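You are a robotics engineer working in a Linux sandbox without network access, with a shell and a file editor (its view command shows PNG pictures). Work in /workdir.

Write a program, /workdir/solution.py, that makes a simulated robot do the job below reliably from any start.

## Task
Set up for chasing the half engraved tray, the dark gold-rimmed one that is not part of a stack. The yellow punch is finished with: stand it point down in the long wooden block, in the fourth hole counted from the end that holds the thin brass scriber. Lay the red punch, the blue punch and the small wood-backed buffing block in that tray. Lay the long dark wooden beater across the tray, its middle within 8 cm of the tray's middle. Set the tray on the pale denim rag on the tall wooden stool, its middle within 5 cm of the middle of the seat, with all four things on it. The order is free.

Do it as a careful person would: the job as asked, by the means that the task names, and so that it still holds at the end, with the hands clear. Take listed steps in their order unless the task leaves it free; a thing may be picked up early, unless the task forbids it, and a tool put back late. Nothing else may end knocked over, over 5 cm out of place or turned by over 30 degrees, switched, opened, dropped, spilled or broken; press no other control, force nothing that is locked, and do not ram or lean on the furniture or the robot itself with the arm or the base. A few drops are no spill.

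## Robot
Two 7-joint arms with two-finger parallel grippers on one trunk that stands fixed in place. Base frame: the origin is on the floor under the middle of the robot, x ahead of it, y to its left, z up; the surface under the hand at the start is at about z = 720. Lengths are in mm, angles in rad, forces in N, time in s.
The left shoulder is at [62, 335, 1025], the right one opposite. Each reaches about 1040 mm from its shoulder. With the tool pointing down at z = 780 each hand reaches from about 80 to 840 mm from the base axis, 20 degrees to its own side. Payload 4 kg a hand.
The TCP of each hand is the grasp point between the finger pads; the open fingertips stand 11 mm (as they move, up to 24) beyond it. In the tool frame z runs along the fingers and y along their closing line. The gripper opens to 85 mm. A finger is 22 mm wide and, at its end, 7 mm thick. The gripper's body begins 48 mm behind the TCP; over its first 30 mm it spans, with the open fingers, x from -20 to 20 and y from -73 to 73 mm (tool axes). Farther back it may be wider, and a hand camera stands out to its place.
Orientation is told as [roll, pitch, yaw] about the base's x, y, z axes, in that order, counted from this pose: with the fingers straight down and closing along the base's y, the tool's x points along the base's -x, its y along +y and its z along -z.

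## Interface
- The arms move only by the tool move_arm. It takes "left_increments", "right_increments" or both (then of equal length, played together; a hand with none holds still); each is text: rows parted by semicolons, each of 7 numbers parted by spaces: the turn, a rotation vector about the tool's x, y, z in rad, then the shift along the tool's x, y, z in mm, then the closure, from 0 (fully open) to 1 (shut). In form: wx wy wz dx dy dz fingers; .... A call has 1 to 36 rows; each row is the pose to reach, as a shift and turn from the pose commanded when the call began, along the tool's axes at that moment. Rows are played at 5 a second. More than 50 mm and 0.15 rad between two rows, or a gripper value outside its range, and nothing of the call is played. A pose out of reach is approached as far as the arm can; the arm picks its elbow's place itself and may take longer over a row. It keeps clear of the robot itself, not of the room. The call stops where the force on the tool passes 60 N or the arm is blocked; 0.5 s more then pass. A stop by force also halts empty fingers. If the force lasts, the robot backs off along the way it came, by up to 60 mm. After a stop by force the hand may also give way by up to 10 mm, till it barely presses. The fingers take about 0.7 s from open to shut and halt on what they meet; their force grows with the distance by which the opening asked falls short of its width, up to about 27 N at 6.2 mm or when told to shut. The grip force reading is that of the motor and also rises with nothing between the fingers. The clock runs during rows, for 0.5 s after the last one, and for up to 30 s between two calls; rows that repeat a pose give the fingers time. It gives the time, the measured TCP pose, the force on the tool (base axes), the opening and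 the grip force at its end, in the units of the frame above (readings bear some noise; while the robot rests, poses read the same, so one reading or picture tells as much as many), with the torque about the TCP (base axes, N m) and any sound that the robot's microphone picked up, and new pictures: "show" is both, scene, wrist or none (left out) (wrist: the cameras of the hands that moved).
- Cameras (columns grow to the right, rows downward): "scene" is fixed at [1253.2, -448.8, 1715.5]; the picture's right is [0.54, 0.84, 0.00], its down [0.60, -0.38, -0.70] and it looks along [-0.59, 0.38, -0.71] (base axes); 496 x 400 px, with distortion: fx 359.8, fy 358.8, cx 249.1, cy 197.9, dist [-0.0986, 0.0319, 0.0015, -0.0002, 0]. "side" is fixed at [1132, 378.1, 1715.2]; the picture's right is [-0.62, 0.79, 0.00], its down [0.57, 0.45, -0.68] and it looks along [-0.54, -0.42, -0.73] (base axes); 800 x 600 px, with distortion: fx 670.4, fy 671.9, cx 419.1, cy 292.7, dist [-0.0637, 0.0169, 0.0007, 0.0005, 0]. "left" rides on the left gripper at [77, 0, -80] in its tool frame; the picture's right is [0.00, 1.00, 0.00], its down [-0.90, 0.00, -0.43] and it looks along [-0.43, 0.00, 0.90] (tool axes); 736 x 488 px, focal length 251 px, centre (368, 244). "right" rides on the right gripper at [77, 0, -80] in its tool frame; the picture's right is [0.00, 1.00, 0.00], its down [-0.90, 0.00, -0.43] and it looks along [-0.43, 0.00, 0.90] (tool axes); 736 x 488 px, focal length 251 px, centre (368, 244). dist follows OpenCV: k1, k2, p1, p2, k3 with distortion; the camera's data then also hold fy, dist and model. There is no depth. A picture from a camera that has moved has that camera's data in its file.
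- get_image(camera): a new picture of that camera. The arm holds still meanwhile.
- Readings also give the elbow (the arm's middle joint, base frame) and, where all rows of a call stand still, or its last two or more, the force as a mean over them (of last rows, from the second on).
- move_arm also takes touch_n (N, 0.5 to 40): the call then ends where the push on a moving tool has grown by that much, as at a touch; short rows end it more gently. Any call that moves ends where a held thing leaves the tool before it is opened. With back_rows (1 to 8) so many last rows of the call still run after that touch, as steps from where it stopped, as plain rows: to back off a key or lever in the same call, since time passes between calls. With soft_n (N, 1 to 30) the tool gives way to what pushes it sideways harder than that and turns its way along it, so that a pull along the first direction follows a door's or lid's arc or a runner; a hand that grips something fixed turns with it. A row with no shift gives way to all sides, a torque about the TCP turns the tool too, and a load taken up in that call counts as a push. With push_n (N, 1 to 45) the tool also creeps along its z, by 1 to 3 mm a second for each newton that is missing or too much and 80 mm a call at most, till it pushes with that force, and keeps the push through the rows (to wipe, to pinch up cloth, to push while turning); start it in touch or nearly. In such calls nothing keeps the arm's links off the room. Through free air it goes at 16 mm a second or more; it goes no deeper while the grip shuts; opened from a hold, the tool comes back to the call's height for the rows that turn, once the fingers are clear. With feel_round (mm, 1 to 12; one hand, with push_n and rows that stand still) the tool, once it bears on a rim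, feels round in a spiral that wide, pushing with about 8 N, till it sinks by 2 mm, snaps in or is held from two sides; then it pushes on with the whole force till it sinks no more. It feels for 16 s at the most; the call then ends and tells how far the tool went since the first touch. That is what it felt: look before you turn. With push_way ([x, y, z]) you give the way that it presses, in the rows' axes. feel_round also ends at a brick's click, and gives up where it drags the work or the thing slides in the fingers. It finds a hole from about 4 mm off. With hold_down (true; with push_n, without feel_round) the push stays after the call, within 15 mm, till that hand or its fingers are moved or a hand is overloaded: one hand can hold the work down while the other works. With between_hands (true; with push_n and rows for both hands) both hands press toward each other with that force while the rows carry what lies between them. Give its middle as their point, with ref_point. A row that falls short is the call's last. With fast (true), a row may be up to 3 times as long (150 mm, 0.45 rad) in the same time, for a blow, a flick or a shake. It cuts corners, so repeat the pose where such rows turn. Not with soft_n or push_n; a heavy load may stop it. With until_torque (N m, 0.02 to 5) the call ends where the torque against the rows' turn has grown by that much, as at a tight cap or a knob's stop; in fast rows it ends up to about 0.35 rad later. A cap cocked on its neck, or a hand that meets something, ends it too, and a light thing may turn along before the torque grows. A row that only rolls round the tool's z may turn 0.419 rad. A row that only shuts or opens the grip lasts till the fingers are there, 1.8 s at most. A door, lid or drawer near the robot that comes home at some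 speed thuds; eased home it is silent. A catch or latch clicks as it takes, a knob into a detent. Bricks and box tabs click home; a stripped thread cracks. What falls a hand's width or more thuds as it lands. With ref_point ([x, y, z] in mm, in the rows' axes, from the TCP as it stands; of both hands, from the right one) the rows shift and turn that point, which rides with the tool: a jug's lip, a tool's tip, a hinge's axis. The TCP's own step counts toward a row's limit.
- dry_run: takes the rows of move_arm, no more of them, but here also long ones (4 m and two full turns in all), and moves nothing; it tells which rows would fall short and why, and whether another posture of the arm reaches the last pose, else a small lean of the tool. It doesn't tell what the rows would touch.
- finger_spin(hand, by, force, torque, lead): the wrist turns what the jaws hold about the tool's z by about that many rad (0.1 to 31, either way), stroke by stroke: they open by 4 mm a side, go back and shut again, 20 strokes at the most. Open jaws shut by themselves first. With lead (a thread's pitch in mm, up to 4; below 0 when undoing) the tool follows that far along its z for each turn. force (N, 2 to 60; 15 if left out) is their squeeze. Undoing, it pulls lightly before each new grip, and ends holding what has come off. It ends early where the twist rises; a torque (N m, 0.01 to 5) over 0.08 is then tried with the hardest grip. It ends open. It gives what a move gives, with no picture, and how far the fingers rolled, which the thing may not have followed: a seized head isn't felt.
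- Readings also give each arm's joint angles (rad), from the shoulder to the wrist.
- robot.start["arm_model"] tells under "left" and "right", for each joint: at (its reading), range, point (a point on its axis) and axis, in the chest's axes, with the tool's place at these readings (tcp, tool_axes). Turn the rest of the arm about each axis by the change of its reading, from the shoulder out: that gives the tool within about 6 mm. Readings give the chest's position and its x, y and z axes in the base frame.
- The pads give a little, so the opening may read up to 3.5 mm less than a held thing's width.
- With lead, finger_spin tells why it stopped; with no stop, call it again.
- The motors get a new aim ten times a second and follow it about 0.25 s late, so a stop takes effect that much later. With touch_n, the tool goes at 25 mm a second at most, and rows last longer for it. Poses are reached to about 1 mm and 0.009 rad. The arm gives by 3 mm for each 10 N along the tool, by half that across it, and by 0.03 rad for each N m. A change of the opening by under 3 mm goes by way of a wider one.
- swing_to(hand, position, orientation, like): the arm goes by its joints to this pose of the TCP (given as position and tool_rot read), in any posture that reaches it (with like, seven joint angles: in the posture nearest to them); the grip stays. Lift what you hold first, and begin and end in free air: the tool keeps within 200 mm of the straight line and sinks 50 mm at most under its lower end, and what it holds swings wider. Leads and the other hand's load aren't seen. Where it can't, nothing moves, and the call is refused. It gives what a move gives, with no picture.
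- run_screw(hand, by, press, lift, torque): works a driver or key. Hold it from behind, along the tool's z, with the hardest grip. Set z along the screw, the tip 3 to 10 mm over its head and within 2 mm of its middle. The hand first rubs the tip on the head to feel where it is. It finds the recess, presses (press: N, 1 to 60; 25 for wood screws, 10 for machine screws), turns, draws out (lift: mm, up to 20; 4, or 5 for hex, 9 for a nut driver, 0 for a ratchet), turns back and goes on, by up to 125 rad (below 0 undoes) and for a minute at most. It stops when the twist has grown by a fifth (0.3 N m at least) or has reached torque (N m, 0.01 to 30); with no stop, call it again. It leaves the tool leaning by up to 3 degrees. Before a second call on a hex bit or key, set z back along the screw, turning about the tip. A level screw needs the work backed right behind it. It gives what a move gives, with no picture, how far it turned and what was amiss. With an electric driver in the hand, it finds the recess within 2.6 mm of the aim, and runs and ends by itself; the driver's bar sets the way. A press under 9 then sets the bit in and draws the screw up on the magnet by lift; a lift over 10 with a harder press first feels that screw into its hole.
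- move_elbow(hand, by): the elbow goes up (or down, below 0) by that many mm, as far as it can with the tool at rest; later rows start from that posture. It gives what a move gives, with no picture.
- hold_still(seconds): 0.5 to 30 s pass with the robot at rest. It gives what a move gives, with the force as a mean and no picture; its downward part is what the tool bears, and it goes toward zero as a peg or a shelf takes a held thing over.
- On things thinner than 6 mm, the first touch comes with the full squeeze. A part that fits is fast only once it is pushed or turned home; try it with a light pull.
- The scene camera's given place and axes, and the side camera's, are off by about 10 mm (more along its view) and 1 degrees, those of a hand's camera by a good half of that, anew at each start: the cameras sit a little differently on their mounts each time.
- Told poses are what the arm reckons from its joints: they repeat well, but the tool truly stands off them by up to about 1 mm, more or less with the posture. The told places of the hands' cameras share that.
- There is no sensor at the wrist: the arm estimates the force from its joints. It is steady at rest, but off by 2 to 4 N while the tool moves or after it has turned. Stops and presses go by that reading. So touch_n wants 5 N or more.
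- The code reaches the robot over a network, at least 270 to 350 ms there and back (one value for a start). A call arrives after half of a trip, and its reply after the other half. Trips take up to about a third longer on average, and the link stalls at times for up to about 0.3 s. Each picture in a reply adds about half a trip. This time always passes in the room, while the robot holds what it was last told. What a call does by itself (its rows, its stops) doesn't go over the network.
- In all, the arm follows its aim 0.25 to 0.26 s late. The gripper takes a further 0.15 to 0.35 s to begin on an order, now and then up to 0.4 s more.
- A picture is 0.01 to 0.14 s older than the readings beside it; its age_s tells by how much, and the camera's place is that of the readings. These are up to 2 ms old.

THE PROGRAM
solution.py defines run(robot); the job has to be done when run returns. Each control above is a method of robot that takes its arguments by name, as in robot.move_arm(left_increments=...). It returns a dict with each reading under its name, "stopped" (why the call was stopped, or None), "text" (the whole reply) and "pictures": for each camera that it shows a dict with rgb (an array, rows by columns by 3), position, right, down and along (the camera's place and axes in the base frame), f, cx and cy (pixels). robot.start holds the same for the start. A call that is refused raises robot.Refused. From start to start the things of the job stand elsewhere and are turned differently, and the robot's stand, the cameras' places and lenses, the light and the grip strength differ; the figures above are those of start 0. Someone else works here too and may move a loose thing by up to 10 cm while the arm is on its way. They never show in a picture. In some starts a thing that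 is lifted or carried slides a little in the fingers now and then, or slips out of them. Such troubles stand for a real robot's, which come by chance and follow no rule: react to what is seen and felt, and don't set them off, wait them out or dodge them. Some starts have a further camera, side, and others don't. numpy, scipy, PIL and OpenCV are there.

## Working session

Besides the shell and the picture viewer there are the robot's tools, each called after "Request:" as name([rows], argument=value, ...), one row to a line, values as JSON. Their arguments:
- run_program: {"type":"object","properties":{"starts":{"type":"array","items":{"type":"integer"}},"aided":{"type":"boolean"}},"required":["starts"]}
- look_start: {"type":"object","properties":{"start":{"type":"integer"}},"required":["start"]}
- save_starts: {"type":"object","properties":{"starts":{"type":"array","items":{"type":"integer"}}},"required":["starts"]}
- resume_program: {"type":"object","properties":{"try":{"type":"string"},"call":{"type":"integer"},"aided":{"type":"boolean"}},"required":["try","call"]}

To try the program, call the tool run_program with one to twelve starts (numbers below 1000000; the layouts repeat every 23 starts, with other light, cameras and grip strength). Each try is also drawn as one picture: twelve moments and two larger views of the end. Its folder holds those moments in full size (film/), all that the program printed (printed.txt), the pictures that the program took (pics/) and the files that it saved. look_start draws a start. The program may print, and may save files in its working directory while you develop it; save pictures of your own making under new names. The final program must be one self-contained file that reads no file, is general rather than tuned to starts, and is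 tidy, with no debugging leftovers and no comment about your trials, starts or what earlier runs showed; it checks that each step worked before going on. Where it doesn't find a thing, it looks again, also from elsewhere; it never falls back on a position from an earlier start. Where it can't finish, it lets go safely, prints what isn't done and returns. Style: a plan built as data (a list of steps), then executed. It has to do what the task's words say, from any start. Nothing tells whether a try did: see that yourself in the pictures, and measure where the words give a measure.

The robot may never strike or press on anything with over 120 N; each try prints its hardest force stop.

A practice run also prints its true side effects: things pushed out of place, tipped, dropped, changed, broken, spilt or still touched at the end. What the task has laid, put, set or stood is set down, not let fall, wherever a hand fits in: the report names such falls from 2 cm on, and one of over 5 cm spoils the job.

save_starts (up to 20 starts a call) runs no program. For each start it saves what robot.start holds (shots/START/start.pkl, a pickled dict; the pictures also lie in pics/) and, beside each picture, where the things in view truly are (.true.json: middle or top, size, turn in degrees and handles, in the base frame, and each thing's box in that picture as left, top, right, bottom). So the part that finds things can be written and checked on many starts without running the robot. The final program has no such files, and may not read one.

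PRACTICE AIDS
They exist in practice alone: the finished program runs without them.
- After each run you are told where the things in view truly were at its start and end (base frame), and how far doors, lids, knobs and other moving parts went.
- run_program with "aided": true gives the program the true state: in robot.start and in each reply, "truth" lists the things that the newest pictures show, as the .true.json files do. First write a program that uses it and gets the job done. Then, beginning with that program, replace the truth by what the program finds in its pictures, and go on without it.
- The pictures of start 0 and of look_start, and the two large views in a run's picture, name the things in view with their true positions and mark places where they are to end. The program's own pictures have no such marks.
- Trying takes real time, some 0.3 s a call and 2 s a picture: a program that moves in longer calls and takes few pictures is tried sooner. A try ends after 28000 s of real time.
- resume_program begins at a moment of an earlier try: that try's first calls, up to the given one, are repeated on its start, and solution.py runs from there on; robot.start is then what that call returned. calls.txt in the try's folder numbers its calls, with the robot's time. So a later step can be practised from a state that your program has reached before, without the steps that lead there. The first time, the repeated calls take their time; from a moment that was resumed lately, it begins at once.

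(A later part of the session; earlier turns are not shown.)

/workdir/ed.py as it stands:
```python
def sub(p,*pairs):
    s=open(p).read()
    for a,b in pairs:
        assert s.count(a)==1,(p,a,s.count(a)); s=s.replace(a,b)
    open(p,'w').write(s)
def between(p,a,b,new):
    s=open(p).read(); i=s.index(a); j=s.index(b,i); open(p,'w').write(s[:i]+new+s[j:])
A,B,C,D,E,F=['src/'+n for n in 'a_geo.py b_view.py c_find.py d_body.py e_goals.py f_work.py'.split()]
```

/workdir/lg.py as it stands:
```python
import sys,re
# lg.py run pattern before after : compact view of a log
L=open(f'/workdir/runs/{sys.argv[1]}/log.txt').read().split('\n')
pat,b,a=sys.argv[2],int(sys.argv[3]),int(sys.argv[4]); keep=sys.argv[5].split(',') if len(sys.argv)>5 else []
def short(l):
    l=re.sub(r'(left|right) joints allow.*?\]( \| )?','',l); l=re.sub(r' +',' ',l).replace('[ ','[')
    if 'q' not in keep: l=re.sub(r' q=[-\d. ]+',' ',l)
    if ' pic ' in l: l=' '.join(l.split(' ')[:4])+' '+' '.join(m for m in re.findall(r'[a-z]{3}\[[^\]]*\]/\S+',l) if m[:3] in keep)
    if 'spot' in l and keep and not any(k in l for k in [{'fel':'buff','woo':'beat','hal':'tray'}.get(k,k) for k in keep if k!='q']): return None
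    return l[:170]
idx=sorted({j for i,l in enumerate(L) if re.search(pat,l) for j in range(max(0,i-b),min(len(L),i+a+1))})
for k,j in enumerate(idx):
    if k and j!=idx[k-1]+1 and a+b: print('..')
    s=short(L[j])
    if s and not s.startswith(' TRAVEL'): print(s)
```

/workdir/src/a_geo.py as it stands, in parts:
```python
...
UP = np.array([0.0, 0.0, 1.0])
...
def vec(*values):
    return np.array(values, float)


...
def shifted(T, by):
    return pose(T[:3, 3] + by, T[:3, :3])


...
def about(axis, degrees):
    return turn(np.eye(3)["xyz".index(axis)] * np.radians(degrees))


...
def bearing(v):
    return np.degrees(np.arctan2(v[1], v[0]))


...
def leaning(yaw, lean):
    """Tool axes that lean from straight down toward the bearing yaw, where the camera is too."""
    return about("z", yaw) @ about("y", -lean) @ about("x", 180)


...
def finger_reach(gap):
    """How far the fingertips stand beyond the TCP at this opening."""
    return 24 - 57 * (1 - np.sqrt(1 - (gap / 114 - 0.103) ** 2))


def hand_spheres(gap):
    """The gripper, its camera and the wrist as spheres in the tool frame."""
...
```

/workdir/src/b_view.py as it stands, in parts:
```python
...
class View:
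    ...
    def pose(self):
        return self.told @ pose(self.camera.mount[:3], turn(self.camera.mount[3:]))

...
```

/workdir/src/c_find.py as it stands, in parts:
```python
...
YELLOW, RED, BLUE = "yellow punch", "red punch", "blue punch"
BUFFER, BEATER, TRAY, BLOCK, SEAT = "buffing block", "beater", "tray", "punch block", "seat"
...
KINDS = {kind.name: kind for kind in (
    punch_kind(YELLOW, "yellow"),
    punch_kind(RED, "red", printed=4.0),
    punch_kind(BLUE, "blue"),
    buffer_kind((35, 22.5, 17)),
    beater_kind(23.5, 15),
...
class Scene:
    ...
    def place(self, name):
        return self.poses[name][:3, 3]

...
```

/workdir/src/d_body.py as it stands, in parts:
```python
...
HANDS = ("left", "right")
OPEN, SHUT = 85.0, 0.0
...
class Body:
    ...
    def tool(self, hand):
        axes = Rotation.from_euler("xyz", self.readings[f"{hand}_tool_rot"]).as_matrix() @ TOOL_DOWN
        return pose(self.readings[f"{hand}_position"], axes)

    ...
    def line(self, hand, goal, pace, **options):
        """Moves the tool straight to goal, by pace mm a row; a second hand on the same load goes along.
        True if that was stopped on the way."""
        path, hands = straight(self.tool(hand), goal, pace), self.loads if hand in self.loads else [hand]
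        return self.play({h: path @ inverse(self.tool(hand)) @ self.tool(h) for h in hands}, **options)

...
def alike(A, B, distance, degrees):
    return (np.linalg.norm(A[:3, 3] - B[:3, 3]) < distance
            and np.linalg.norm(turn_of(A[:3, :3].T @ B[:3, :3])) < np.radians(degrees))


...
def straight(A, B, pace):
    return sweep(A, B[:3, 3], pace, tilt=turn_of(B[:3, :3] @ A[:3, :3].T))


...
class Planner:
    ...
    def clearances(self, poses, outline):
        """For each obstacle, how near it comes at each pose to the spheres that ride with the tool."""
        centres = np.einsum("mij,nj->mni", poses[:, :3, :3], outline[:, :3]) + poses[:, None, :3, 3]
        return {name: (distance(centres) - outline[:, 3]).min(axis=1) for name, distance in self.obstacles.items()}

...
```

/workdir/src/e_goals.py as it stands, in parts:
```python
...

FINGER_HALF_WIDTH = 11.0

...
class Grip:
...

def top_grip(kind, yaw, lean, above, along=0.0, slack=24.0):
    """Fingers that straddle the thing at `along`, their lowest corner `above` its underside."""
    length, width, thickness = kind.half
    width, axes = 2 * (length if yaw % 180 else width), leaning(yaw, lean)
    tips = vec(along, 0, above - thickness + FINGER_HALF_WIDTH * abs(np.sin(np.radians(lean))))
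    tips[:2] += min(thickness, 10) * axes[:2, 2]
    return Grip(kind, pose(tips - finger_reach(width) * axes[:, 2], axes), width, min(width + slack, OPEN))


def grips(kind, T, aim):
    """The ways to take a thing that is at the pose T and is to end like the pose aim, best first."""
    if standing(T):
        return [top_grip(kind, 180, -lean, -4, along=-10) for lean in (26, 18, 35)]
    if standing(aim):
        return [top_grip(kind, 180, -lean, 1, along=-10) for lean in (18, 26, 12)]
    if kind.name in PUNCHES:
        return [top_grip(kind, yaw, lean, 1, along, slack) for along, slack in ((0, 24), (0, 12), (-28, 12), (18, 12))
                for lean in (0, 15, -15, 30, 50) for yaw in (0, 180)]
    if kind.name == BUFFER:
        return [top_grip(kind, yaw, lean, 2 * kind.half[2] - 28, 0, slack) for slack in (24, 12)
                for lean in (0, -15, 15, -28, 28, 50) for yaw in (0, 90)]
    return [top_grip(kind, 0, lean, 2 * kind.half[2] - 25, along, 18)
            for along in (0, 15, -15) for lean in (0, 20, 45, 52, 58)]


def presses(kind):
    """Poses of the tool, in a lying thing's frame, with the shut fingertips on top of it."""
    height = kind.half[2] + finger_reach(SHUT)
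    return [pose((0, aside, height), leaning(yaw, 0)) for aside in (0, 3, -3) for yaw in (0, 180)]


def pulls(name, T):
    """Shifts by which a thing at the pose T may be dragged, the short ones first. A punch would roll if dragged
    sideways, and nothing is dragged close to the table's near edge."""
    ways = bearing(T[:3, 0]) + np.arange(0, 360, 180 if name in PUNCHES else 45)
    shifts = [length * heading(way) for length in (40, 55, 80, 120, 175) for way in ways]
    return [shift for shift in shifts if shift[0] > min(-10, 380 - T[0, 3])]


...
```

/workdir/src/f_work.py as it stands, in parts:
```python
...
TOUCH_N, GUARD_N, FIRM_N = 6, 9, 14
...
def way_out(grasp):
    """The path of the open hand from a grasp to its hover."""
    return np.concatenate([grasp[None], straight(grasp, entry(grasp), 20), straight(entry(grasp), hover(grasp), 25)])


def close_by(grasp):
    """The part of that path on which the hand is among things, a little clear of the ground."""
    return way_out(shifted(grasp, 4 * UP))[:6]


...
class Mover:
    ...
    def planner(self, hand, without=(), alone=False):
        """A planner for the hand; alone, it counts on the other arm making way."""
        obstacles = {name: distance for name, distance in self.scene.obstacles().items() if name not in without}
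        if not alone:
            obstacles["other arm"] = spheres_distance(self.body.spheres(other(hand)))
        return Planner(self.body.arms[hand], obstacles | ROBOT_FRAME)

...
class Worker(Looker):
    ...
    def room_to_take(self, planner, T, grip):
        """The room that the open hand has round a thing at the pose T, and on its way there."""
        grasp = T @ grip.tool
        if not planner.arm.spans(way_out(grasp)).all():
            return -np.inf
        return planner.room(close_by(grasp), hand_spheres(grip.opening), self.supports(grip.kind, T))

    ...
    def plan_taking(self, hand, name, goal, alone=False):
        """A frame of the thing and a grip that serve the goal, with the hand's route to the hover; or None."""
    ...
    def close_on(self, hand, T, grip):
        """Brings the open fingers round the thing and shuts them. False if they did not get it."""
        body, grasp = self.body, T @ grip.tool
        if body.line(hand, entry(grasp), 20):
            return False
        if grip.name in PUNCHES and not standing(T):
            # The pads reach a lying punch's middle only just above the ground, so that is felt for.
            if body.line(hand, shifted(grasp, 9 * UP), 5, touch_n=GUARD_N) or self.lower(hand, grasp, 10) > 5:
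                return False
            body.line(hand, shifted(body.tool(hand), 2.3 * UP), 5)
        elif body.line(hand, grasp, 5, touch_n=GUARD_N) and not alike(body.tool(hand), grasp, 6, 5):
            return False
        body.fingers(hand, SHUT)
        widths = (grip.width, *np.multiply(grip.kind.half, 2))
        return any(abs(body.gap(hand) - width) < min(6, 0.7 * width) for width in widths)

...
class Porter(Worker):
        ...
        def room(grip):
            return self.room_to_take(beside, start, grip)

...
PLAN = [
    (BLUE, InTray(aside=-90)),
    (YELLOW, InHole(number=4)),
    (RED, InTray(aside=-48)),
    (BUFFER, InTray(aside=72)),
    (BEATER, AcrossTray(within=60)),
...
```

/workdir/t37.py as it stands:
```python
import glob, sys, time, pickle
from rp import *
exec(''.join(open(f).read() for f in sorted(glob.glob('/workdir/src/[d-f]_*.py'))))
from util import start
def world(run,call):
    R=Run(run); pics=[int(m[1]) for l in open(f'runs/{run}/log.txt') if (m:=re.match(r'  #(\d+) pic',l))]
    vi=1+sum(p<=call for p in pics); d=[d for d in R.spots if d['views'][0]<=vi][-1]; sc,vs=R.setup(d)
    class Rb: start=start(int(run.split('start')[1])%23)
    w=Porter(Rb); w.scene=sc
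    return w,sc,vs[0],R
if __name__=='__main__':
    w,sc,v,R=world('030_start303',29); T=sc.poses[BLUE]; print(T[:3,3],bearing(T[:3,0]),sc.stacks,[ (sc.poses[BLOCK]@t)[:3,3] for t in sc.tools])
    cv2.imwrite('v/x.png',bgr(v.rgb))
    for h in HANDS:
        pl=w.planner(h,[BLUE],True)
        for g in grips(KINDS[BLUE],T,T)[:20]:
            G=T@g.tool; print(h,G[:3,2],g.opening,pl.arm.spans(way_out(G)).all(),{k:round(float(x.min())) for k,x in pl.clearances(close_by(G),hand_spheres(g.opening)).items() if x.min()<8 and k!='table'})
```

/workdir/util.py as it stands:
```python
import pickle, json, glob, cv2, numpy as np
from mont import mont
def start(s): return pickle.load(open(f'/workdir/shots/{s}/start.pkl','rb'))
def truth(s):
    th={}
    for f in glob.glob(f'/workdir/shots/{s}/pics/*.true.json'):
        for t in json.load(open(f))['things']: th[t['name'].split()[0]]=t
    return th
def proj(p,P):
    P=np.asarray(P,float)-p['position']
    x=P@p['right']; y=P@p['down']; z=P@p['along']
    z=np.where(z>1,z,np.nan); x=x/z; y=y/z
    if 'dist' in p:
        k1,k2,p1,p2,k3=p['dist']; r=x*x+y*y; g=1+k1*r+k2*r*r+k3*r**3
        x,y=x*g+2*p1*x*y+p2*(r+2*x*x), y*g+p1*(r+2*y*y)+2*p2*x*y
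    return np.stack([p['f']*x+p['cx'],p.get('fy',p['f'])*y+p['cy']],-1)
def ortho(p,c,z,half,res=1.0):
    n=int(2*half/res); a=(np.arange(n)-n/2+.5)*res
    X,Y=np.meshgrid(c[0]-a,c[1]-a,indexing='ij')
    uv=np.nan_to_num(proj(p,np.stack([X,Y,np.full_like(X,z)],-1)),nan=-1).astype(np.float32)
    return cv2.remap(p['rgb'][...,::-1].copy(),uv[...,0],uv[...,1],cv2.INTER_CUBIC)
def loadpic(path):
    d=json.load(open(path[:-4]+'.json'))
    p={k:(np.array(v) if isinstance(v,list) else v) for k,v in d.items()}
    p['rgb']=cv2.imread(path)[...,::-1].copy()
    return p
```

```bash
cd /workdir; python lg.py 030_start304 'CLOSE beater False' 4 0 woo | head -30; echo; grep -n 'STEP beater' runs/030_start304/log.txt | head -5; sed -n '/#303 /,/#321 /p' runs/030_start304/log.txt | cut -c1-230
```

```text
 spot beater ok 0.82 [858.3 132.1 1123.6] 165 err=[3.3 -0.9 -3.4] yaw 1
 #348 move t=893 l n=5 p=[812.2 144.4 1167.6] F=[2.3 -0.9 -0.4] gap=64.8 gf=0 
 #349 move t=896 l n=11 touch p=[845. 134.9 1147.1] F=[0.3 -1.5 -0.2] gap=64.8 gf=0 stopped in row 11 (left hand): the force on the tool changed by as much as was asked; 
 CLOSE beater False tool-grasp [-5.1 0.7 11.5] z [73.8 -19.6 -64.6]
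..
 spot beater ok 0.83 [858.5 132.2 1123.6] 165 err=[0.5 0.2 -4.4] yaw 1
 #356 move t=911 l n=5 p=[810.9 143.8 1169. ] F=[0.1 0.2 -0.4] gap=64.8 gf=0 
 #357 move t=915 l n=11 touch p=[845.4 135.7 1146.6] F=[-1.6 -0.2 3.2] gap=64.8 gf=0 stopped in row 11 (left hand): the force on the tool changed by as much as was asked;
 CLOSE beater False tool-grasp [-4.9 1.3 11. ] z [73.2 -20.1 -65.1]
..
 spot beater ok 0.83 [861.5 131.3 1121.7] 165 err=[4.5 -1.7 -6.3] yaw 1
 #364 move t=928 l n=5 p=[814.8 144. 1164.8] F=[-0.5 -0.6 0.1] gap=64.8 gf=0 
 #365 move t=931 l n=11 touch p=[843.5 137. 1144.3] F=[0.8 -0.9 1.6] gap=64.8 gf=0 stopped in row 10 (left hand): the force on the tool changed by as much as was asked; t
 CLOSE beater False tool-grasp [-10. 3.5 10.4] z [72.3 -19.9 -66.1]
..
 spot beater ok 0.82 [861.7 131.3 1121.8] 165 err=[5.7 -1.7 -5.2] yaw 1
 #372 move t=944 l n=5 p=[815.6 143.2 1166.5] F=[0.1 -0.2 1. ] gap=64.8 gf=0 
 #373 move t=947 l n=11 touch p=[846.6 135.2 1144.8] F=[0.4 1.2 0.9] gap=64.8 gf=0 stopped in row 11 (left hand): the force on the tool changed by as much as was asked; t
 CLOSE beater False tool-grasp [-7.1 1.7 10.9] z [72.3 -19.9 -66.1]
..
 spot beater ok 0.80 [861.1 128.1 1121.8] 166 err=[5.1 -4.9 -5.2] yaw 2
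 #380 move t=959 l n=5 p=[814.9 139.5 1168.1] F=[-0.3 -0.6 -0.6] gap=64.8 gf=0 
 #381 move t=962 l n=11 touch p=[845.7 132.4 1145.3] F=[0.4 0.3 0.7] gap=64.8 gf=0 stopped in row 11 (left hand): the force on the tool changed by as much as was asked; t
 CLOSE beater False tool-grasp [-7.3 2.3 11.4] z [72.9 -19. -65.8]
..
 spot beater ok 0.83 [861.5 131. 1121.7] 165 err=[5.5 -2. -6.3] yaw 1
 #388 move t=975 l n=5 p=[815.1 143.6 1168. ] F=[-0.2 1. 0.6] gap=64.8 gf=0 
 #389 move t=979 l n=11 touch p=[848.4 134.5 1144.1] F=[-0.1 0.1 0.1] gap=64.8 gf=0 stopped in row 11 (left hand): the force on the tool changed by as much as was asked; 
 CLOSE beater False tool-grasp [-5.1 1.4 10.2] z [72.1 -19.1 -66.7]
..

562:STEP beater cpu=75
585:STEP beater cpu=77
610:STEP beater cpu=81
711:STEP beater cpu=98
723:STEP beater cpu=99
  #303 move t=761 r n=1 p=[509.6 -83.8 915. ] F=[-2.3  1.7 -5.4] gap=0.0 gf=25 q=0.52 0.61 0.12 1.45 -0.16 1.12 -0.71 right joints allow a turn about the tool's z of: [2.967, -4.712]
SETBACK the beater is no longer in the right hand
STEP beater cpu=81
  #304 move t=765 r n=11 p=[ 352.2 -428.9 1100.9] F=[-1.5  0.  -4.7] gap=0.0 gf=25 q=-0.00 -0.02 0.33 1.70 0.01 1.46 0.33 right joints allow a turn about the tool's z of: [3.316, -2.618]
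  TRAVEL qdiff 0.01
  #305 move t=769 l n=13 p=[ 484.1  -58.7 1058.2] F=[ 3.8 -1.3 -0.1] gap=84.7 gf=0 q=0.75 0.34 0.02 1.49 -0.02 0.87 0.03 left joints allow a turn about the tool's z of: [3.84, -3.84]
  TRAVEL qdiff 0.05
  #306 pic left yel[475. 224. 776.]/36.0/5 red[ 470. -142.  738.]/-102.0/90 hal[ 480. -100.  741.]/-90.0/0 blu[ 461. -187.  737.]/77.0/90 fel[495. -29. 748.]/-12.0/0 woo[484. -95. 782.]/159.0/90
    spot tray ok 0.40 [476.4 -97.3 741. ] 0 err=[-3.6  2.7  0. ] yaw 0
    spot red pu ok 0.92 [ 468.1 -137.3  737.5] -16 err=[-1.9  4.7 -0.5] yaw 86
    spot blue p ok 0.91 [ 460.6 -183.3  737.5] -14 err=[-0.4  3.7  0.5] yaw 0
    spot buffin ok 0.87 [491.5 -26.4 748. ] 168 err=[-3.5  2.6  0. ] yaw 0
    spot beater ok 0.97 [478.8 -92.1 784.3] -21 err=[-5.2  2.9  2.3] yaw 0
    spot beater ok 0.97 [478.8 -92.1 784.3] -21 err=[-5.2  2.9  2.3] yaw 0
  #307 move t=776 l n=7 p=[477.9 -92.5 942.2] F=[ 3.3 -1.8  0. ] gap=47.9 gf=0 q=0.83 0.76 0.10 1.06 -0.07 1.32 -0.38 left joints allow a turn about the tool's z of: [3.84, -2.967]
  TRAVEL qdiff 0.01
  #308 pic left yel[475. 224. 776.]/36.0/5 red[ 470. -142.  738.]/-102.0/90 hal[ 480. -100.  741.]/-90.0/0 blu[ 461. -187.  737.]/77.0/90 fel[495. -29. 748.]/-12.0/0 woo[484. -95. 782.]/159.0/90
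    spot red pu ok 1.00 [ 468.1 -137.3  737.5] -16 err=[-1.9  4.7 -0.5] yaw 86
    spot blue p ok 1.03 [ 460.6 -183.3  737.5] -14 err=[-0.4  3.7  0.5] yaw 0
    spot buffin ok 0.91 [491.5 -26.4 748. ] 168 err=[-3.5  2.6  0. ] yaw 0
    spot beater ok 1.03 [491.7 -98.4 785.3] 159 err=[ 7.7 -3.4  3.3] yaw 0
  #309 move t=780 l n=5 p=[491.8 -98.1 859.1] F=[ 2.  -1.9  0.7] gap=47.9 gf=0 q=0.84 0.87 0.12 1.12 -0.10 1.16 -0.35 left joints allow a turn about the tool's z of: [4.014, -3.142]
  #310 move t=783 l n=11 touch p=[491.9 -99.3 806.8] F=[ 1.4 -0.5  0.7] gap=47.9 gf=0 q=0.84 0.93 0.12 1.18 -0.10 1.04 -0.35 left joints allow a turn about the tool's z of: [4.014, -3.142]
  #311 move t=785 l n=1 p=[492.  -99.1 807.2] F=[ 0.5 -0.5  0.2] gap=30.4 gf=31 q=0.84 0.93 0.12 1.18 -0.10 1.04 -0.35 left joints allow a turn about the tool's z of: [4.014, -3.142]
  CLOSE beater True tool-grasp [ 0.3 -0.7  0.1] z [   0.3    0.1 -100. ]
  #312 move t=787 l n=6 p=[491.6 -98.8 877.6] F=[ 1.3 -0.1 -3.8] gap=30.1 gf=31 q=0.84 0.85 0.12 1.10 -0.09 1.20 -0.36 left joints allow a turn about the tool's z of: [3.84, -3.142]
  #313 move t=789 l n=3 p=[476.2 -97.3 916.7] F=[ 1.7  0.1 -4. ] gap=30.1 gf=31 q=0.87 0.79 0.16 1.10 -0.12 1.27 -0.52 left joints allow a turn about the tool's z of: [4.014, -2.967]
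  TRAVEL qdiff 0.00
  #314 pic left yel[475. 224. 776.]/36.0/5 red[ 470. -142.  738.]/-102.0/90 hal[ 480. -100.  741.]/-90.0/0 blu[ 461. -187.  737.]/77.0/90 fel[495. -29. 748.]/-12.0/0 woo[467. -95. 892.]/168.0/92
    spot tray ok 0.54 [473.8 -97.7 741. ] 0 err=[-6.2  2.3  0. ] yaw 0
    spot blue p ok 1.05 [ 460.6 -183.3  737.5] -14 err=[-0.4  3.7  0.5] yaw 0
    spot buffin ok 0.91 [491.5 -26.4 748. ] 168 err=[-3.5  2.6  0. ] yaw 0
  AIM [473.8 -97.7 785.5] -12
  #315 move t=795 l n=21 touch p=[474.4 -98.7 815.4] F=[-0.2 -0.4 -3.2] gap=30.1 gf=31 q=0.87 0.89 0.14 1.23 -0.13 1.03 -0.52 left joints allow a turn about the tool's z of: [4.189, -2.967]
  #316 move t=798 l n=13 touch p=[473.3 -97.9 804.9] F=[-1.1  0.6 -1.2] gap=30.1 gf=31 q=0.87 0.90 0.13 1.24 -0.13 1.00 -0.51 left joints allow a turn about the tool's z of: [4.189, -2.967] | stopped in row 8 (left hand): the forc
  LOWER -2.4
  #317 move t=800 l n=1 p=[473.7 -98.2 805.2] F=[-0.1 -0.3  0.4] gap=48.3 gf=0 q=0.87 0.90 0.13 1.24 -0.13 1.00 -0.51 left joints allow a turn about the tool's z of: [4.189, -2.967]
  #318 move t=802 l n=10 p=[472.9 -98.3 941.9] F=[-0.3  0.1 -1.2] gap=48.3 gf=0 q=0.87 0.76 0.14 1.07 -0.11 1.32 -0.54 left joints allow a turn about the tool's z of: [4.014, -2.793]
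  #319 move t=805 l n=7 p=[ 451.2  -73.5 1060.3] F=[-0.1  0.4 -1.3] gap=85.0 gf=0 q=0.79 0.31 -0.01 1.54 0.00 0.85 0.02 left joints allow a turn about the tool's z of: [3.84, -3.84]
  TRAVEL qdiff 0.01
  #320 pic left yel[475. 224. 776.]/36.0/5 red[ 470. -142.  738.]/-102.0/90 hal[ 480. -100.  741.]/-90.0/0 blu[ 461. -187.  737.]/77.0/90 fel[495. -29. 748.]/-12.0/0 woo[464. -97. 780.]/168.0/92
    spot tray ok 0.36 [473.8 -97.7 741. ] 0 err=[-6.2  2.3  0. ] yaw 0
    spot red pu ok 0.87 [ 468.1 -137.3  737.5] -16 err=[-1.9  4.7 -0.5] yaw 86
    spot blue p ok 0.93 [ 460.6 -183.3  737.5] -14 err=[-0.4  3.7  0.5] yaw 0
    spot buffin ok 0.91 [491.5 -26.4 748. ] 168 err=[-3.5  2.6  0. ] yaw 0
    spot beater ok 0.98 [453.3 -95.  782.8] 169 err=[-10.7   2.    2.8] yaw 1
STEP tray cpu=89
  CARRYPLAN (array([ 886.4,  126.1, 1092. ]), '0', ['side110/sk-0/sw12', 'side-86/sk-40/sw0'])
  #321 move t=814 l n=19 p=[407.1  84.  970.1] F=[-0.7  2.7 -0.4] gap=22.4 gf=0 q=-0.89 0.75 -1.41 2.34 0.07 0.04 2.49 left joints allow a turn about the tool's z of: [1.92, -6.283]
```

View /workdir/runs/030_start304/film.png

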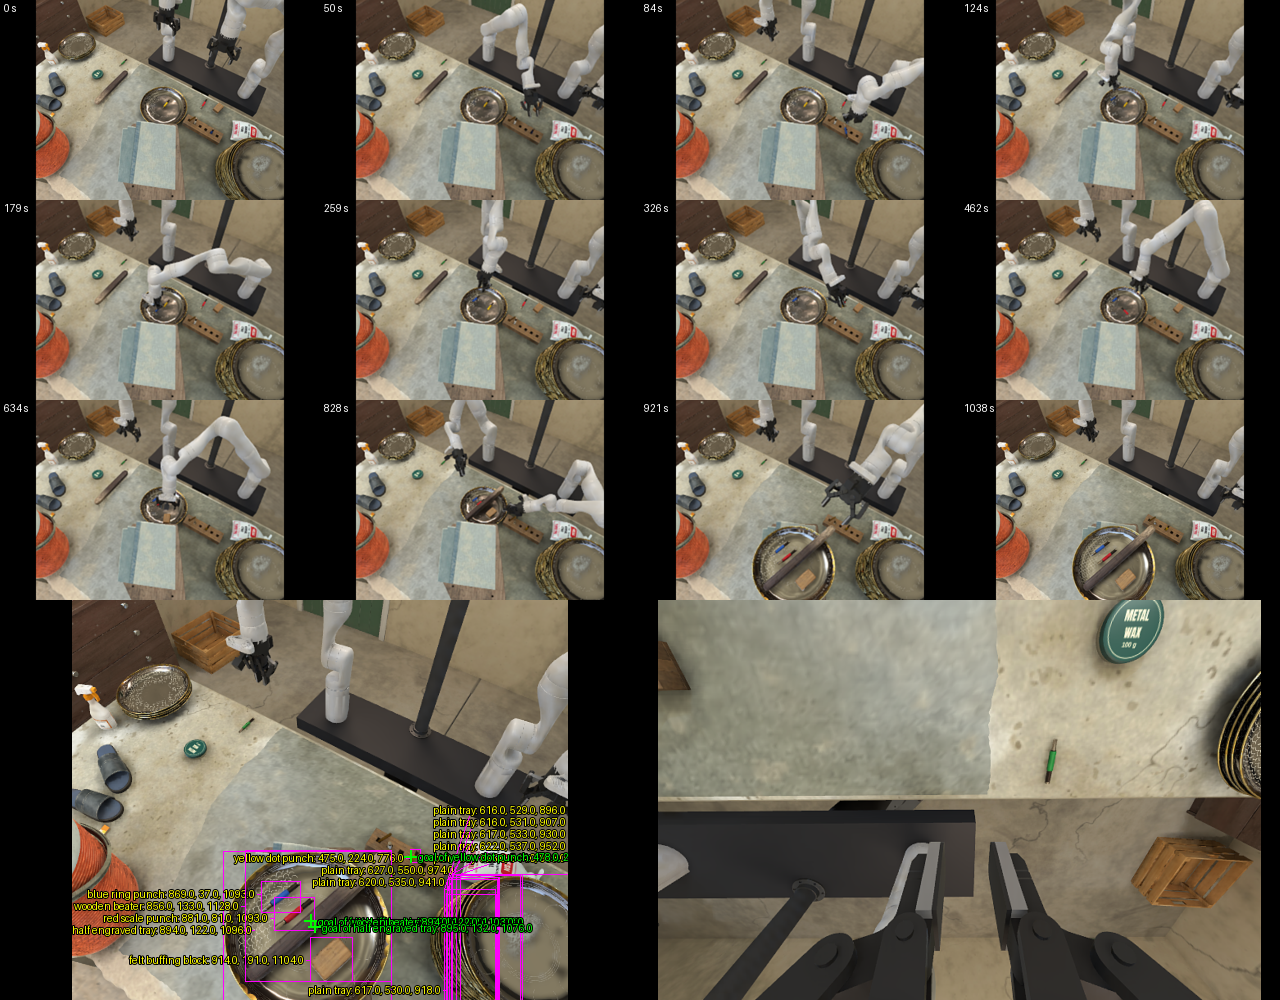

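```bash
cd /workdir; cat > t38.py <<'E'
from t37 import *
w,sc,v,R=world('030_start303',29); name=BLUE; kind,T=sc.kinds[name],sc.poses[name]
print(T[:3,3],bearing(T[:3,0]),sc.stacks,[ (sc.poses[BLOCK]@t)[:3,3] for t in sc.tools],sc.poses[BLOCK][:3,3],bearing(sc.poses[BLOCK][:3,0]),sc.place(TRAY),sc.place(SEAT),sc.seat_half)
for hand in HANDS:
    empty, beside = w.planner(hand,alone=True), w.planner(hand, [name],alone=True)
    for pull in pulls(name,T):
        moved=shifted(T,pull)
        sl=beside.room(straight(shifted(T, 4 * UP), shifted(moved, 4 * UP), 10), kind.body)
        rm=max(w.room_to_take(beside, moved, grip) for grip in grips(kind, moved, moved))
        pr=[]
        for press in presses(kind):
            first, last = T @ press, moved @ press
            way = np.concatenate([way_out(first)[::-1], straight(first, last, 20), way_out(last)])
            c={k:round(float(x.min())) for k,x in beside.clearances(way,hand_spheres(SHUT)).items() if x.min()<4}
            pr.append(c)
        print(hand,pull.round(),round(sl,1),round(rm,1),pr)
E
python t38.py
```

```text
[596.3 349.8 726.5] 87.95824195385022 [array([ 667.9,  589.3, 1002. ])] [array([530.6, 168.2, 805.3]), array([530.5, 191.8, 780. ])] [530.4 251.8 741. ] 90.16527628705697 [531.6 -48.2 741. ] [ 936.4  172.  1075. ] (196.4315185546875, 113.88124084472656)
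left [ 1. 40.  0.] -20.4 -3.1 [{'stack 0': -71}, {'stack 0': -22}, {'stack 0': -70}, {'stack 0': -22}, {'stack 0': -72}, {'stack 0': -23}]
left [ -1. -40.   0.] 4.2 -3.1 [{'stack 0': -33}, {}, {'stack 0': -32}, {}, {'stack 0': -34}, {}]
left [ 2. 55.  0.] -34.3 -3.4 [{'stack 0': -85}, {'stack 0': -37}, {'stack 0': -84}, {'stack 0': -36}, {'stack 0': -86}, {'stack 0': -38}]
left [ -2. -55.   0.] 4.2 -3.1 [{'stack 0': -33}, {}, {'stack 0': -32}, {}, {'stack 0': -34}, {}]
left [ 3. 80.  0.] -56.8 -1.5 [{'stack 0': -107}, {'stack 0': -60}, {'stack 0': -105}, {'stack 0': -59}, {'stack 0': -108}, {'stack 0': -61}]
left [ -3. -80.   0.] 4.2 -3.1 [{'stack 0': -33}, {}, {'stack 0': -32}, {}, {'stack 0': -34}, {}]
left [  4. 120.   0.] -90.5 -38.9 [{'stack 0': -138}, {'stack 0': -97}, {'stack 0': -136}, {'stack 0': -95}, {'stack 0': -140}, {'stack 0': -98}]
left [  -4. -120.    0.] 4.2 -3.5 [{'stack 0': -33}, {}, {'stack 0': -32}, {}, {'stack 0': -34}, {}]
left [  6. 175.   0.] -124.6 -89.8 [{'stack 0': -154}, {'stack 0': -142}, {'stack 0': -151}, {'stack 0': -140}, {'stack 0': -157}, {'stack 0': -144}]
left [  -6. -175.    0.] 4.2 -5.3 [{'tool 0': -10, 'tool 1': -9, 'stack 0': -33}, {'tool 0': -10, 'tool 1': -9}, {'punch block': 3, 'tool 0': -13, 'tool 1': -12, 'stack 0': -32}, {'punch block': 3, 'tool 0': -13, 'tool 1': -12}, {'seat': 3, 'tool 0': -7, 'tool 1': -6, 'stack 0': -34}, {'seat': 3, 'tool 0': -7, 'tool 1': -6}]
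right [ 1. 40.  0.] -20.4 -7.9 [{'stack 0': -71}, {'stack 0': -22}, {'stack 0': -70}, {'stack 0': -22}, {'stack 0': -72}, {'stack 0': -23}]
right [ -1. -40.   0.] 4.2 -6.6 [{'stack 0': -33}, {}, {'stack 0': -32}, {}, {'stack 0': -34}, {}]
right [ 2. 55.  0.] -34.3 -7.9 [{'stack 0': -85}, {'stack 0': -37}, {'stack 0': -84}, {'stack 0': -36}, {'stack 0': -86}, {'stack 0': -38}]
right [ -2. -55.   0.] 4.2 -6.6 [{'stack 0': -33}, {}, {'stack 0': -32}, {}, {'stack 0': -34}, {}]
right [ 3. 80.  0.] -56.8 -7.9 [{'stack 0': -107}, {'stack 0': -60}, {'stack 0': -105}, {'stack 0': -59}, {'stack 0': -108}, {'stack 0': -61}]
right [ -3. -80.   0.] 4.2 -6.6 [{'stack 0': -33}, {}, {'stack 0': -32}, {}, {'stack 0': -34}, {}]
right [  4. 120.   0.] -90.5 -inf [{'stack 0': -138}, {'stack 0': -97}, {'stack 0': -136}, {'stack 0': -95}, {'stack 0': -140}, {'stack 0': -98}]
right [  -4. -120.    0.] 4.2 -4.4 [{'stack 0': -33}, {}, {'stack 0': -32}, {}, {'stack 0': -34}, {}]
right [  6. 175.   0.] -124.6 -inf [{'stack 0': -154}, {'stack 0': -142}, {'stack 0': -151}, {'stack 0': -140}, {'stack 0': -157}, {'stack 0': -144}]
right [  -6. -175.    0.] 4.2 -6.7 [{'tool 0': -10, 'tool 1': -9, 'stack 0': -33}, {'tool 0': -10, 'tool 1': -9}, {'punch block': 3, 'tool 0': -13, 'tool 1': -12, 'stack 0': -32}, {'punch block': 3, 'tool 0': -13, 'tool 1': -12}, {'seat': 3, 'tool 0': -7, 'tool 1': -6, 'stack 0': -34}, {'seat': 3, 'tool 0': -7, 'tool 1': -6}]
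```

```bash
cd /workdir; for d in runs/0[12]*_start*; do r=$(basename $d); [ -f $d/log.txt ] && python ev.py $r 2>/dev/null | grep -v SAB | grep -A1 -E '^#[0-9]+ (blu|yel):.*!slip' | sed "s/^/$r /" ; done | grep -v -- '--$' | cut -c1-170 | head -70; ls runs | wc -l
```

```text
015_start3 #29 yel: 1.03[501 -48 739 ] L-5 C+ !slip 
015_start3 #37 yel: 1.09[495 -71 739 ] 1.02[498 -69 739 ] L-4 C+ !slip 
015_start3 #48 yel: 1.02[491 41 740] 1.00[492 43 740] L-2 C+ A IT 0.55[525 265 777]SE[-8 0 3] 
016_start1 #12 blu: 0.84[527 361 775]S C+ !slip 
016_start1 #19 blu: ? 0.51[528 358 775]S 0.79[528 362 775]S C+ A L7 1.07[528 -86 737] 
017_start16 #12 blu: 0.83[529 308 775]S C+ !slip 
017_start16 #21 blu: !a hand was stopped o 
017_start16 #45 yel: 0.98[504 -49 737] L-2 C+ !slip 
017_start16 #57 yel: 1.09[500 -49 737] 0.99[503 -50 737] L-2 C+ A IT 0.59[523 271 775]SE[-1 4 1] 
025_start102 #12 blu: 0.83[527 361 776 ]S C+ A !slip 
025_start102 #24 blu: 1.02[525 -85 737] 1.06[528 -85 737] L-1 C+ A L1 1.08[525 -87 737] 
025_start104 #14 blu: 0.80[531 257 775]S C+ A !slip 
025_start104 #25 blu: 0.91[512 -183 737] 0.71[513 -183 737] L-1 C+ A L1 0.78[514 -185 737] 
025_start16 #30 yel: 0.99[505 -49 737] L-2 C+ !slip 
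025_start16 #40 yel: !a hand was stopped o 
027_start207 #31 yel: 0.99[504 -99 737] L-2 C+ !slip 
027_start207 #42 yel: 1.09[500 -99 737] 0.97[504 -101 737] L-2 C+ A IT 0.88[529 218 776 ]S 
027_start209 #12 blu: 0.87[480 259 776 ]S C+ !slip 
027_start209 #19 blu: !a hand was stopped o 
027_start209 #30 blu: 0.73[478 255 775]S C+ A !slip 
027_start209 #41 blu: 1.02[472 -182 737] 1.07[471 -182 737] L-1 C- !the fingers did not  
027_start209 #74 yel: 0.96[456 -99 737] L-2 C+ !slip 
027_start209 #84 yel: 1.09[450 -98 737] 0.95[456 -99 737] L-2 C+ A IT 0.79[475 216 775]S 
027_start215 #12 blu: 0.85[476 257 775]S C+ !slip 
027_start215 #19 blu: !a hand was stopped o 
027_start215 #63 yel: 0.97[454 -99 737] L-3 C+ !slip 
027_start215 #74 yel: 1.10[507 -52 737] 0.92[510 -53 737] L-2 C+ A IT 0.76[475 214 775]S 
74
```

```bash
cd /workdir; grep -B7 -A3 'SETBACK a hand was stopped' runs/027_start209/log.txt runs/027_start215/log.txt runs/030_start304/log.txt -h | cut -c1-120,200-420; python ev.py 027_start209 027_start215 027_start212 027_start216 027_start220
```

```text
  #17 move t=54 r n=11 touch p=[468.  247.9 793.8] F=[ 0.1 -0.3 -0.1] gap=37.3 gf=0 q=0.93 1.10 -0.26 1.84 -0.46 -1.04 0
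  #18 move t=56 r n=1 p=[468.4 247.7 793.7] F=[ 0.7 -0.2  0.5] gap=12.8 gf=39 q=0.93 1.10 -0.26 1.84 -0.46 -1.04 0.29 ri
  CLOSE blue punch True tool-grasp [ 0.  -0.4  0.6] z [ 69.   59.8 -40.7]
  #19 move t=58 r n=6 p=[468.5 248.4 863.5] F=[ 0.1 -1.1 -0.1] gap=0.0 gf=29 q=0.92 0.93 -0.28 1.88 -0.54 -0.93 0.36 rig
SETBACK the blue punch is no longer in the right hand
STEP blue punch cpu=17
  #20 move t=59 r n=24 p=[468.8 249.  865.4] F=[ 1.5 -1.   2.2] gap=0.0 gf=28 q=0.92 0.93 -0.28 1.88 -0.54 -0.94 0.36 ri 1 (right hand): the held thing left the tool; the commanded pose is now the
SETBACK a hand was stopped on its way: stopped in row 1 (right hand): the held thing left the tool; the commanded pose i
STEP blue punch cpu=17
  #21 move t=65 r n=24 p=[ 356.1 -394.1 1100.6] F=[ 3.  -1.   0.6] gap=0.0 gf=28 q=1.25 -0.31 1.13 1.77 -2.86 -1.45 3.02
  #22 move t=66 r n=2 p=[ 350.6 -430.4 1099.7] F=[ 2.8 -1.1  1.2] gap=0.0 gf=29 q=1.37 -0.38 1.27 1.73 -2.78 -1.53 3.01 
--
  #17 move t=52 r n=11 touch p=[464.  245.8 790.9] F=[ 0.   2.  -1.2] gap=36.8 gf=0 q=0.98 1.15 -0.22 1.86 -0.44 -1.18 0
  #18 move t=54 r n=1 p=[463.5 245.8 790.8] F=[-1.6  1.1 -1.5] gap=12.8 gf=41 q=0.98 1.15 -0.22 1.85 -0.46 -1.18 0.25 ri
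  CLOSE blue punch True tool-grasp [ 0.4 -0.4 -0.9] z [ 72.4  60.4 -33.4]
  #19 move t=56 r n=6 p=[463.5 245.6 861.6] F=[ 0.   0.9 -1.1] gap=0.0 gf=33 q=0.98 0.98 -0.23 1.91 -0.52 -1.07 0.31 rig
SETBACK the blue punch is no longer in the right hand
STEP blue punch cpu=17
  #20 move t=57 r n=24 p=[463.7 246.4 863.4] F=[-0.9  1.2 -3.5] gap=0.0 gf=33 q=0.98 0.98 -0.23 1.91 -0.52 -1.07 0.30 ri 1 (right hand): the held thing left the tool; the commanded pose is now the
SETBACK a hand was stopped on its way: stopped in row 1 (right hand): the held thing left the tool; the commanded pose i
STEP blue punch cpu=17
  #21 move t=63 r n=24 p=[ 355.  -394.3 1099.2] F=[-2.7  1.4 -3.1] gap=0.0 gf=34 q=1.36 -0.40 1.13 1.78 -2.77 -1.49 2.90
  #22 move t=64 r n=2 p=[ 351.1 -430.8 1100.9] F=[-1.9 -0.8 -4.3] gap=0.0 gf=33 q=1.47 -0.48 1.22 1.72 -2.68 -1.59 2.86 
--
  #88 move t=231 r n=1 p=[439.5 -98.3 758.4] F=[ 1.1 -0.1 -3.6] gap=36.8 gf=0 q=0.83 0.69 0.20 2.13 0.74 0.12 1.69 right
  #89 move t=232 r n=1 p=[439.5 -98.4 758.4] F=[ 1.1 -1.1 -2.8] gap=12.2 gf=31 q=0.83 0.69 0.20 2.13 0.74 0.12 1.69 righ
  CLOSE yellow punch True tool-grasp [-0.1  0.6  0.2] z [ 31.1  -0.9 -95. ]
  #90 move t=235 r n=4 p=[439.6 -98.9 805.5] F=[ 1.   1.2 -1. ] gap=0.0 gf=25 q=0.71 0.56 0.03 2.11 0.70 0.29 1.77 right(right hand): the held thing left the tool; the commanded pose is now the
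SETBACK the yellow punch is no longer in the right hand
STEP yellow punch cpu=30
  #91 move t=236 r n=24 p=[439.8 -98.9 805.6] F=[ 1.   0.6 -0.4] gap=0.0 gf=25 q=0.71 0.56 0.03 2.11 0.70 0.29 1.77 righ (right hand): the held thing left the tool; the commanded pose is now the
SETBACK a hand was stopped on its way: stopped in row 1 (right hand): the held thing left the tool; the commanded pose i
STEP yellow punch cpu=30
  #92 move t=241 r n=24 p=[ 365.5 -373.3 1048.9] F=[ 1.8  1.9 -4.9] gap=0.0 gf=25 q=0.27 0.04 0.40 1.82 0.02 1.33 0.65 r
  #93 move t=243 r n=5 p=[ 350.2 -429.6 1100.4] F=[ 0.2  1.8 -4.6] gap=0.0 gf=24 q=0.16 -0.03 0.49 1.71 0.01 1.46 0.33 r
== 027_start209

#12 blu: 0.87[480 259 776 ]S C+ !slip 
#19 blu: !a hand was stopped o 
#20 blu: 0.47[478 261 775]S 0.66[477 255 775]S !moved 
#30 blu: 0.73[478 255 775]S C+ A !slip 
#41 blu: 1.02[472 -182 737] 1.07[471 -182 737] L-1 C- !the fingers did not  
#56 blu: 1.06[425 -140 737] 1.10[424 -140 737] L-1 C+ A L1 1.09[462 -187 737] 
#74 yel: 0.96[456 -99 737] L-2 C+ !slip 
#84 yel: 1.09[450 -98 737] 0.95[456 -99 737] L-2 C+ A IT 0.79[475 216 775]S 
#117 red: 1.10[292 121 726] L-2 C+ A L1 0.98[468 -146 737] 
#137 buf: 0.88[276 204 737 ] C+ !slip 
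#143 buf: 0.97[275 206 737 ] 0.88[275 206 737 ] C+ A L0 0.95[492 -26 748 ] 
#159 bea: 1.18[562 -476 735 ] C+ A L-2 1.11[477 -98 775] 
#175 tra: C+ C+ L2 
#198 yel: 0.82[475 217 775]S
== 027_start215

#12 blu: 0.85[476 257 775]S C+ !slip 
#19 blu: !a hand was stopped o 
#20 blu: ? 0.77[479 256 775]S 0.87[477 257 775]S C+ A L6 1.06[465 -186 737] 
#63 yel: 0.97[454 -99 737] L-3 C+ !slip 
#74 yel: 1.10[507 -52 737] 0.92[510 -53 737] L-2 C+ A IT 0.76[475 214 775]S 
#105 red: 1.10[289 118 726] L-2 C+ A L-0 1.07[470 -142 737] 
#121 buf: 0.87[250 238 737 ] C+ !slip 
#127 buf: 0.97[244 245 737 ] 0.87[244 247 737 ] C+ A L1 0.95[494 -30 748 ] 
#143 bea: 1.18[730 -420 735 ] C+ A L4 1.09[475 -100 777 ] 
#160 tra: C+ C+ L4 
#183 yel: 0.78[475 214 775]S
== 027_start212

#12 blu: 0.88[480 258 775]S C+ A L4 1.07[459 -185 737] 
#32 yel: 1.03[454 -99 737] L-2 C+ A IT 0.72[475 215 775]S 
#68 red: 1.11[290 120 726] L-2 C+ A L-0 1.05[468 -144 737] 
#87 buf: 0.88[276 221 737 ] C+ A L0 0.95[491 -26 748 ] 
#101 bea: 1.18[542 -524 735 ] C+ A L-2 1.11[482 -98 775] 
#117 tra: C+ C+ L2 
#140 yel: 0.78[475 215 775]S
== 027_start216

#12 blu: 0.85[479 359 776 ]S C+ A L4 1.09[478 -87 737] 
#32 yel: 0.98[455 0 737] L-2 C+ A IT 0.80[477 316 775]S 
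#59 red: 1.11[290 220 726] L-1 C+ A L1 1.06[478 -47 737] 
#75 buf: 0.88[273 379 737 ] C+ A !slip 
#84 buf: 0.95[477 74 748 ] 0.92[476 74 748] C+ A L-0 0.95[479 74 748 ] 
#100 bea: 1.17[722 -406 735 ] C+ A L-3 1.10[474 0 776] 
#117 tra: C+ C+ L6 
#141 yel: 0.85[477 316 775]S
== 027_start220

#12 blu: 0.90[478 358 776 ]S C+ A L5 1.10[478 -88 737] 
#32 yel: 1.05[454 1 737] L-2 C+ A IT 0.75[473 314 775]S 
#59 red: 1.13[289 219 726] L-1 C+ A L1 1.06[478 -50 737] 
#75 buf: 0.95[344 301 737 ] C+ A L1 0.96[477 69 748 ] 
#91 bea: 1.13[331 -345 735 ] C+ A L-2 1.10[481 -2 777 ] 
#107 tra: C+ C+ L4 
#130 yel: 0.77[473 315 775]S
```

```bash
cd /workdir; cp -r src src_v5; cat > e10.py <<'E'
from ed import *
between(E,'def top_grip','def grips','''def top_grip(kind, yaw, lean, above, along=0.0, slack=24.0, cant=0.0):
    """Fingers that straddle the thing at `along`, their lowest corner `above` its underside.
    They lean within the plane of the pads, and cant out of it to keep clear of something that stands alongside."""
    length, width, thickness = kind.half
    width, axes = 2 * (length if yaw % 180 else width), leaning(yaw, lean) @ about("x", cant)
    corner = np.abs(axes[2, :2]) @ (FINGER_HALF_WIDTH, (width + slack) / 2 + FINGER_THICKNESS)
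    tips = vec(along, 0, above - thickness + corner)
    tips[:2] += min(thickness, 10) * axes[:2, 2]
    return Grip(kind, pose(tips - finger_reach(width) * axes[:, 2], axes), width, min(width + slack, OPEN))


''')
sub(E,('FINGER_HALF_WIDTH = 11.0','FINGER_HALF_WIDTH, FINGER_THICKNESS = 11.0, 7.0'),
('''        return [top_grip(kind, yaw, lean, 1, along, slack) for along, slack in ((0, 24), (0, 12), (-28, 12), (18, 12))
                for lean in (0, 15, -15, 30, 50) for yaw in (0, 180)]
''','''        ways = ((0, 24, 0), (0, 12, 0), (-28, 12, 0), (18, 12, 0), (0, 10, 11), (0, 10, -11))
        return [top_grip(kind, yaw, lean, 1, *way) for way in ways for lean in (0, 15, -15, 30, 50) for yaw in (0, 180)]
'''))
sub(F,('''        elif body.line(hand, grasp, 5, touch_n=GUARD_N) and not alike(body.tool(hand), grasp, 6, 5):
            return False
''','''        elif body.line(hand, grasp, 5, touch_n=GUARD_N):
            if not alike(body.tool(hand), grasp, 15 if grip.name in (BUFFER, BEATER) else 6, 5):
                return False
'''))
E
python e10.py; cat > t39.py <<'E'
from t37 import *
w,sc,v,R=world('030_start303',29); T=sc.poses[BLUE]
for h in HANDS:
    pl=w.planner(h,[BLUE],True)
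    for g in grips(KINDS[BLUE],T,T)[40:]:
        G=T@g.tool; print(h,G[:3,2].round(2),g.opening,round(w.room_to_take(pl,T,g),1),{k:round(float(x.min())) for k,x in pl.clearances(close_by(G),hand_spheres(g.opening)).items() if x.min()<8})
print(w.plan_taking('left',BLUE,PLAN[0][1],True) is not None)
E
python t39.py
```

```text
left [-0.2  0.  -1. ] 23.0 -39.8 {'table': 6, 'punch block': 6, 'stack 0': -40}
left [ 0.2 -0.  -1. ] 23.0 -6.0 {'table': 6, 'punch block': -6}
left [-0.2  0.3 -0.9] 23.0 -8.9 {'table': 7, 'punch block': 6, 'stack 0': -9}
left [ 0.2 -0.3 -0.9] 23.0 -28.7 {'table': 7, 'punch block': -6, 'stack 0': -29}
left [-0.2 -0.2 -0.9] 23.0 -80.5 {'table': 7, 'punch block': 7, 'stack 0': -81}
left [ 0.2  0.2 -0.9] 23.0 -6.2 {'table': 7, 'punch block': -6}
left [-0.2  0.5 -0.8] 23.0 -44.8 {'table': 7, 'seat': -45, 'punch block': 3}
left [ 0.2 -0.5 -0.8] 23.0 -78.9 {'table': 7, 'punch block': -9, 'stack 0': -79}
left [-0.2  0.8 -0.6] 23.0 -22.9 {'table': 7, 'seat': -23, 'punch block': -2}
left [ 0.2 -0.8 -0.6] 23.0 -113.4 {'table': 7, 'punch block': -11, 'stack 0': -113}
left [ 0.2 -0.  -1. ] 23.0 -26.0 {'table': 6, 'punch block': -6, 'stack 0': -26}
left [-0.2  0.  -1. ] 23.0 6.4 {'table': 6, 'punch block': 6}
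left [ 0.2  0.2 -0.9] 23.0 -6.2 {'table': 7, 'punch block': -6, 'stack 0': 3}
left [-0.2 -0.2 -0.9] 23.0 -60.0 {'table': 7, 'punch block': 7, 'stack 0': -60}
left [ 0.2 -0.3 -0.9] 23.0 -61.4 {'table': 7, 'punch block': -6, 'stack 0': -61}
left [-0.2  0.3 -0.9] 23.0 6.1 {'table': 7, 'punch block': 6}
left [ 0.2  0.5 -0.8] 23.0 -9.1 {'table': 7, 'punch block': -9}
left [-0.2 -0.5 -0.8] 23.0 -112.5 {'table': 7, 'punch block': 5, 'stack 0': -113}
left [ 0.2  0.7 -0.6] 23.0 -19.4 {'table': 7, 'punch block': -13, 'tool 0': -19, 'tool 1': -9}
left [-0.2 -0.7 -0.6] 23.0 -171.9 {'table': 7, 'punch block': 3, 'stack 0': -172}
right [-0.2  0.  -1. ] 23.0 -inf {'table': 6, 'punch block': 6, 'stack 0': -40}
right [ 0.2 -0.  -1. ] 23.0 -inf {'table': 6, 'punch block': -6}
right [-0.2  0.3 -0.9] 23.0 -inf {'table': 7, 'punch block': 6, 'stack 0': -9}
right [ 0.2 -0.3 -0.9] 23.0 -inf {'table': 7, 'punch block': -6, 'stack 0': -29}
right [-0.2 -0.2 -0.9] 23.0 -inf {'table': 7, 'punch block': 7, 'stack 0': -81}
right [ 0.2  0.2 -0.9] 23.0 -inf {'table': 7, 'punch block': -6}
right [-0.2  0.5 -0.8] 23.0 -inf {'table': 7, 'seat': -45, 'punch block': 3}
right [ 0.2 -0.5 -0.8] 23.0 -inf {'table': 7, 'punch block': -9, 'stack 0': -79}
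right [-0.2  0.8 -0.6] 23.0 -inf {'table': 7, 'seat': -23, 'punch block': -2}
right [ 0.2 -0.8 -0.6] 23.0 -inf {'table': 7, 'punch block': -11, 'stack 0': -113}
right [ 0.2 -0.  -1. ] 23.0 -inf {'table': 6, 'punch block': -6, 'stack 0': -26}
right [-0.2  0.  -1. ] 23.0 -inf {'table': 6, 'punch block': 6}
right [ 0.2  0.2 -0.9] 23.0 -inf {'table': 7, 'punch block': -6, 'stack 0': 3}
right [-0.2 -0.2 -0.9] 23.0 -inf {'table': 7, 'punch block': 7, 'stack 0': -60}
right [ 0.2 -0.3 -0.9] 23.0 -inf {'table': 7, 'punch block': -6, 'stack 0': -61}
right [-0.2  0.3 -0.9] 23.0 -inf {'table': 7, 'punch block': 6}
right [ 0.2  0.5 -0.8] 23.0 -9.1 {'table': 7, 'punch block': -9}
right [-0.2 -0.5 -0.8] 23.0 -inf {'table': 7, 'punch block': 5, 'stack 0': -113}
right [ 0.2  0.7 -0.6] 23.0 -19.4 {'table': 7, 'punch block': -13, 'tool 0': -19, 'tool 1': -9}
right [-0.2 -0.7 -0.6] 23.0 -inf {'table': 7, 'punch block': 3, 'stack 0': -172}
True
```

```bash
cd /workdir; echo 'PLAN=PLAN[:1]' > x3.py; python mkres.py 030_start303 29 x3.py; sed -n 25,33p runs/030_start303/calls.txt | cut -c1-100; grep -n '#29 \|#28 \|#30 ' runs/030_start303/log.txt | cut -c1-120
```

```text
blue punch set() {'blue punch'}
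25 73.0 s move_arm
26 77.3 s swing_to
27 80.1 s move_arm
28 80.5 s get_image
29 84.7 s move_arm
30 87.6 s move_arm
31 88.0 s get_image
32 92.0 s move_arm
33 98.3 s move_arm
60:  #28 pic left yel[502. -50. 737.]/-90.0/90 red[342. 170. 726.]/0.0/90 hal[530. -50. 741.]/-90.0/0 blu[596. 350. 726.
63:  #29 move t=85 l n=9 p=[ 347.9  429.5 1098.4] F=[-1.4 -1.3 -0.7] gap=85.1 gf=0 q=-0.43 -0.02 -0.09 1.71 -0.01 1.44 0
67:  #30 move t=88 l n=9 p=[567.4 332.9 920.4] F=[-2.5 -2.3 -1. ] gap=85.1 gf=0 q=0.24 0.41 0.11 1.89 0.45 0.55 -1.04 le
```

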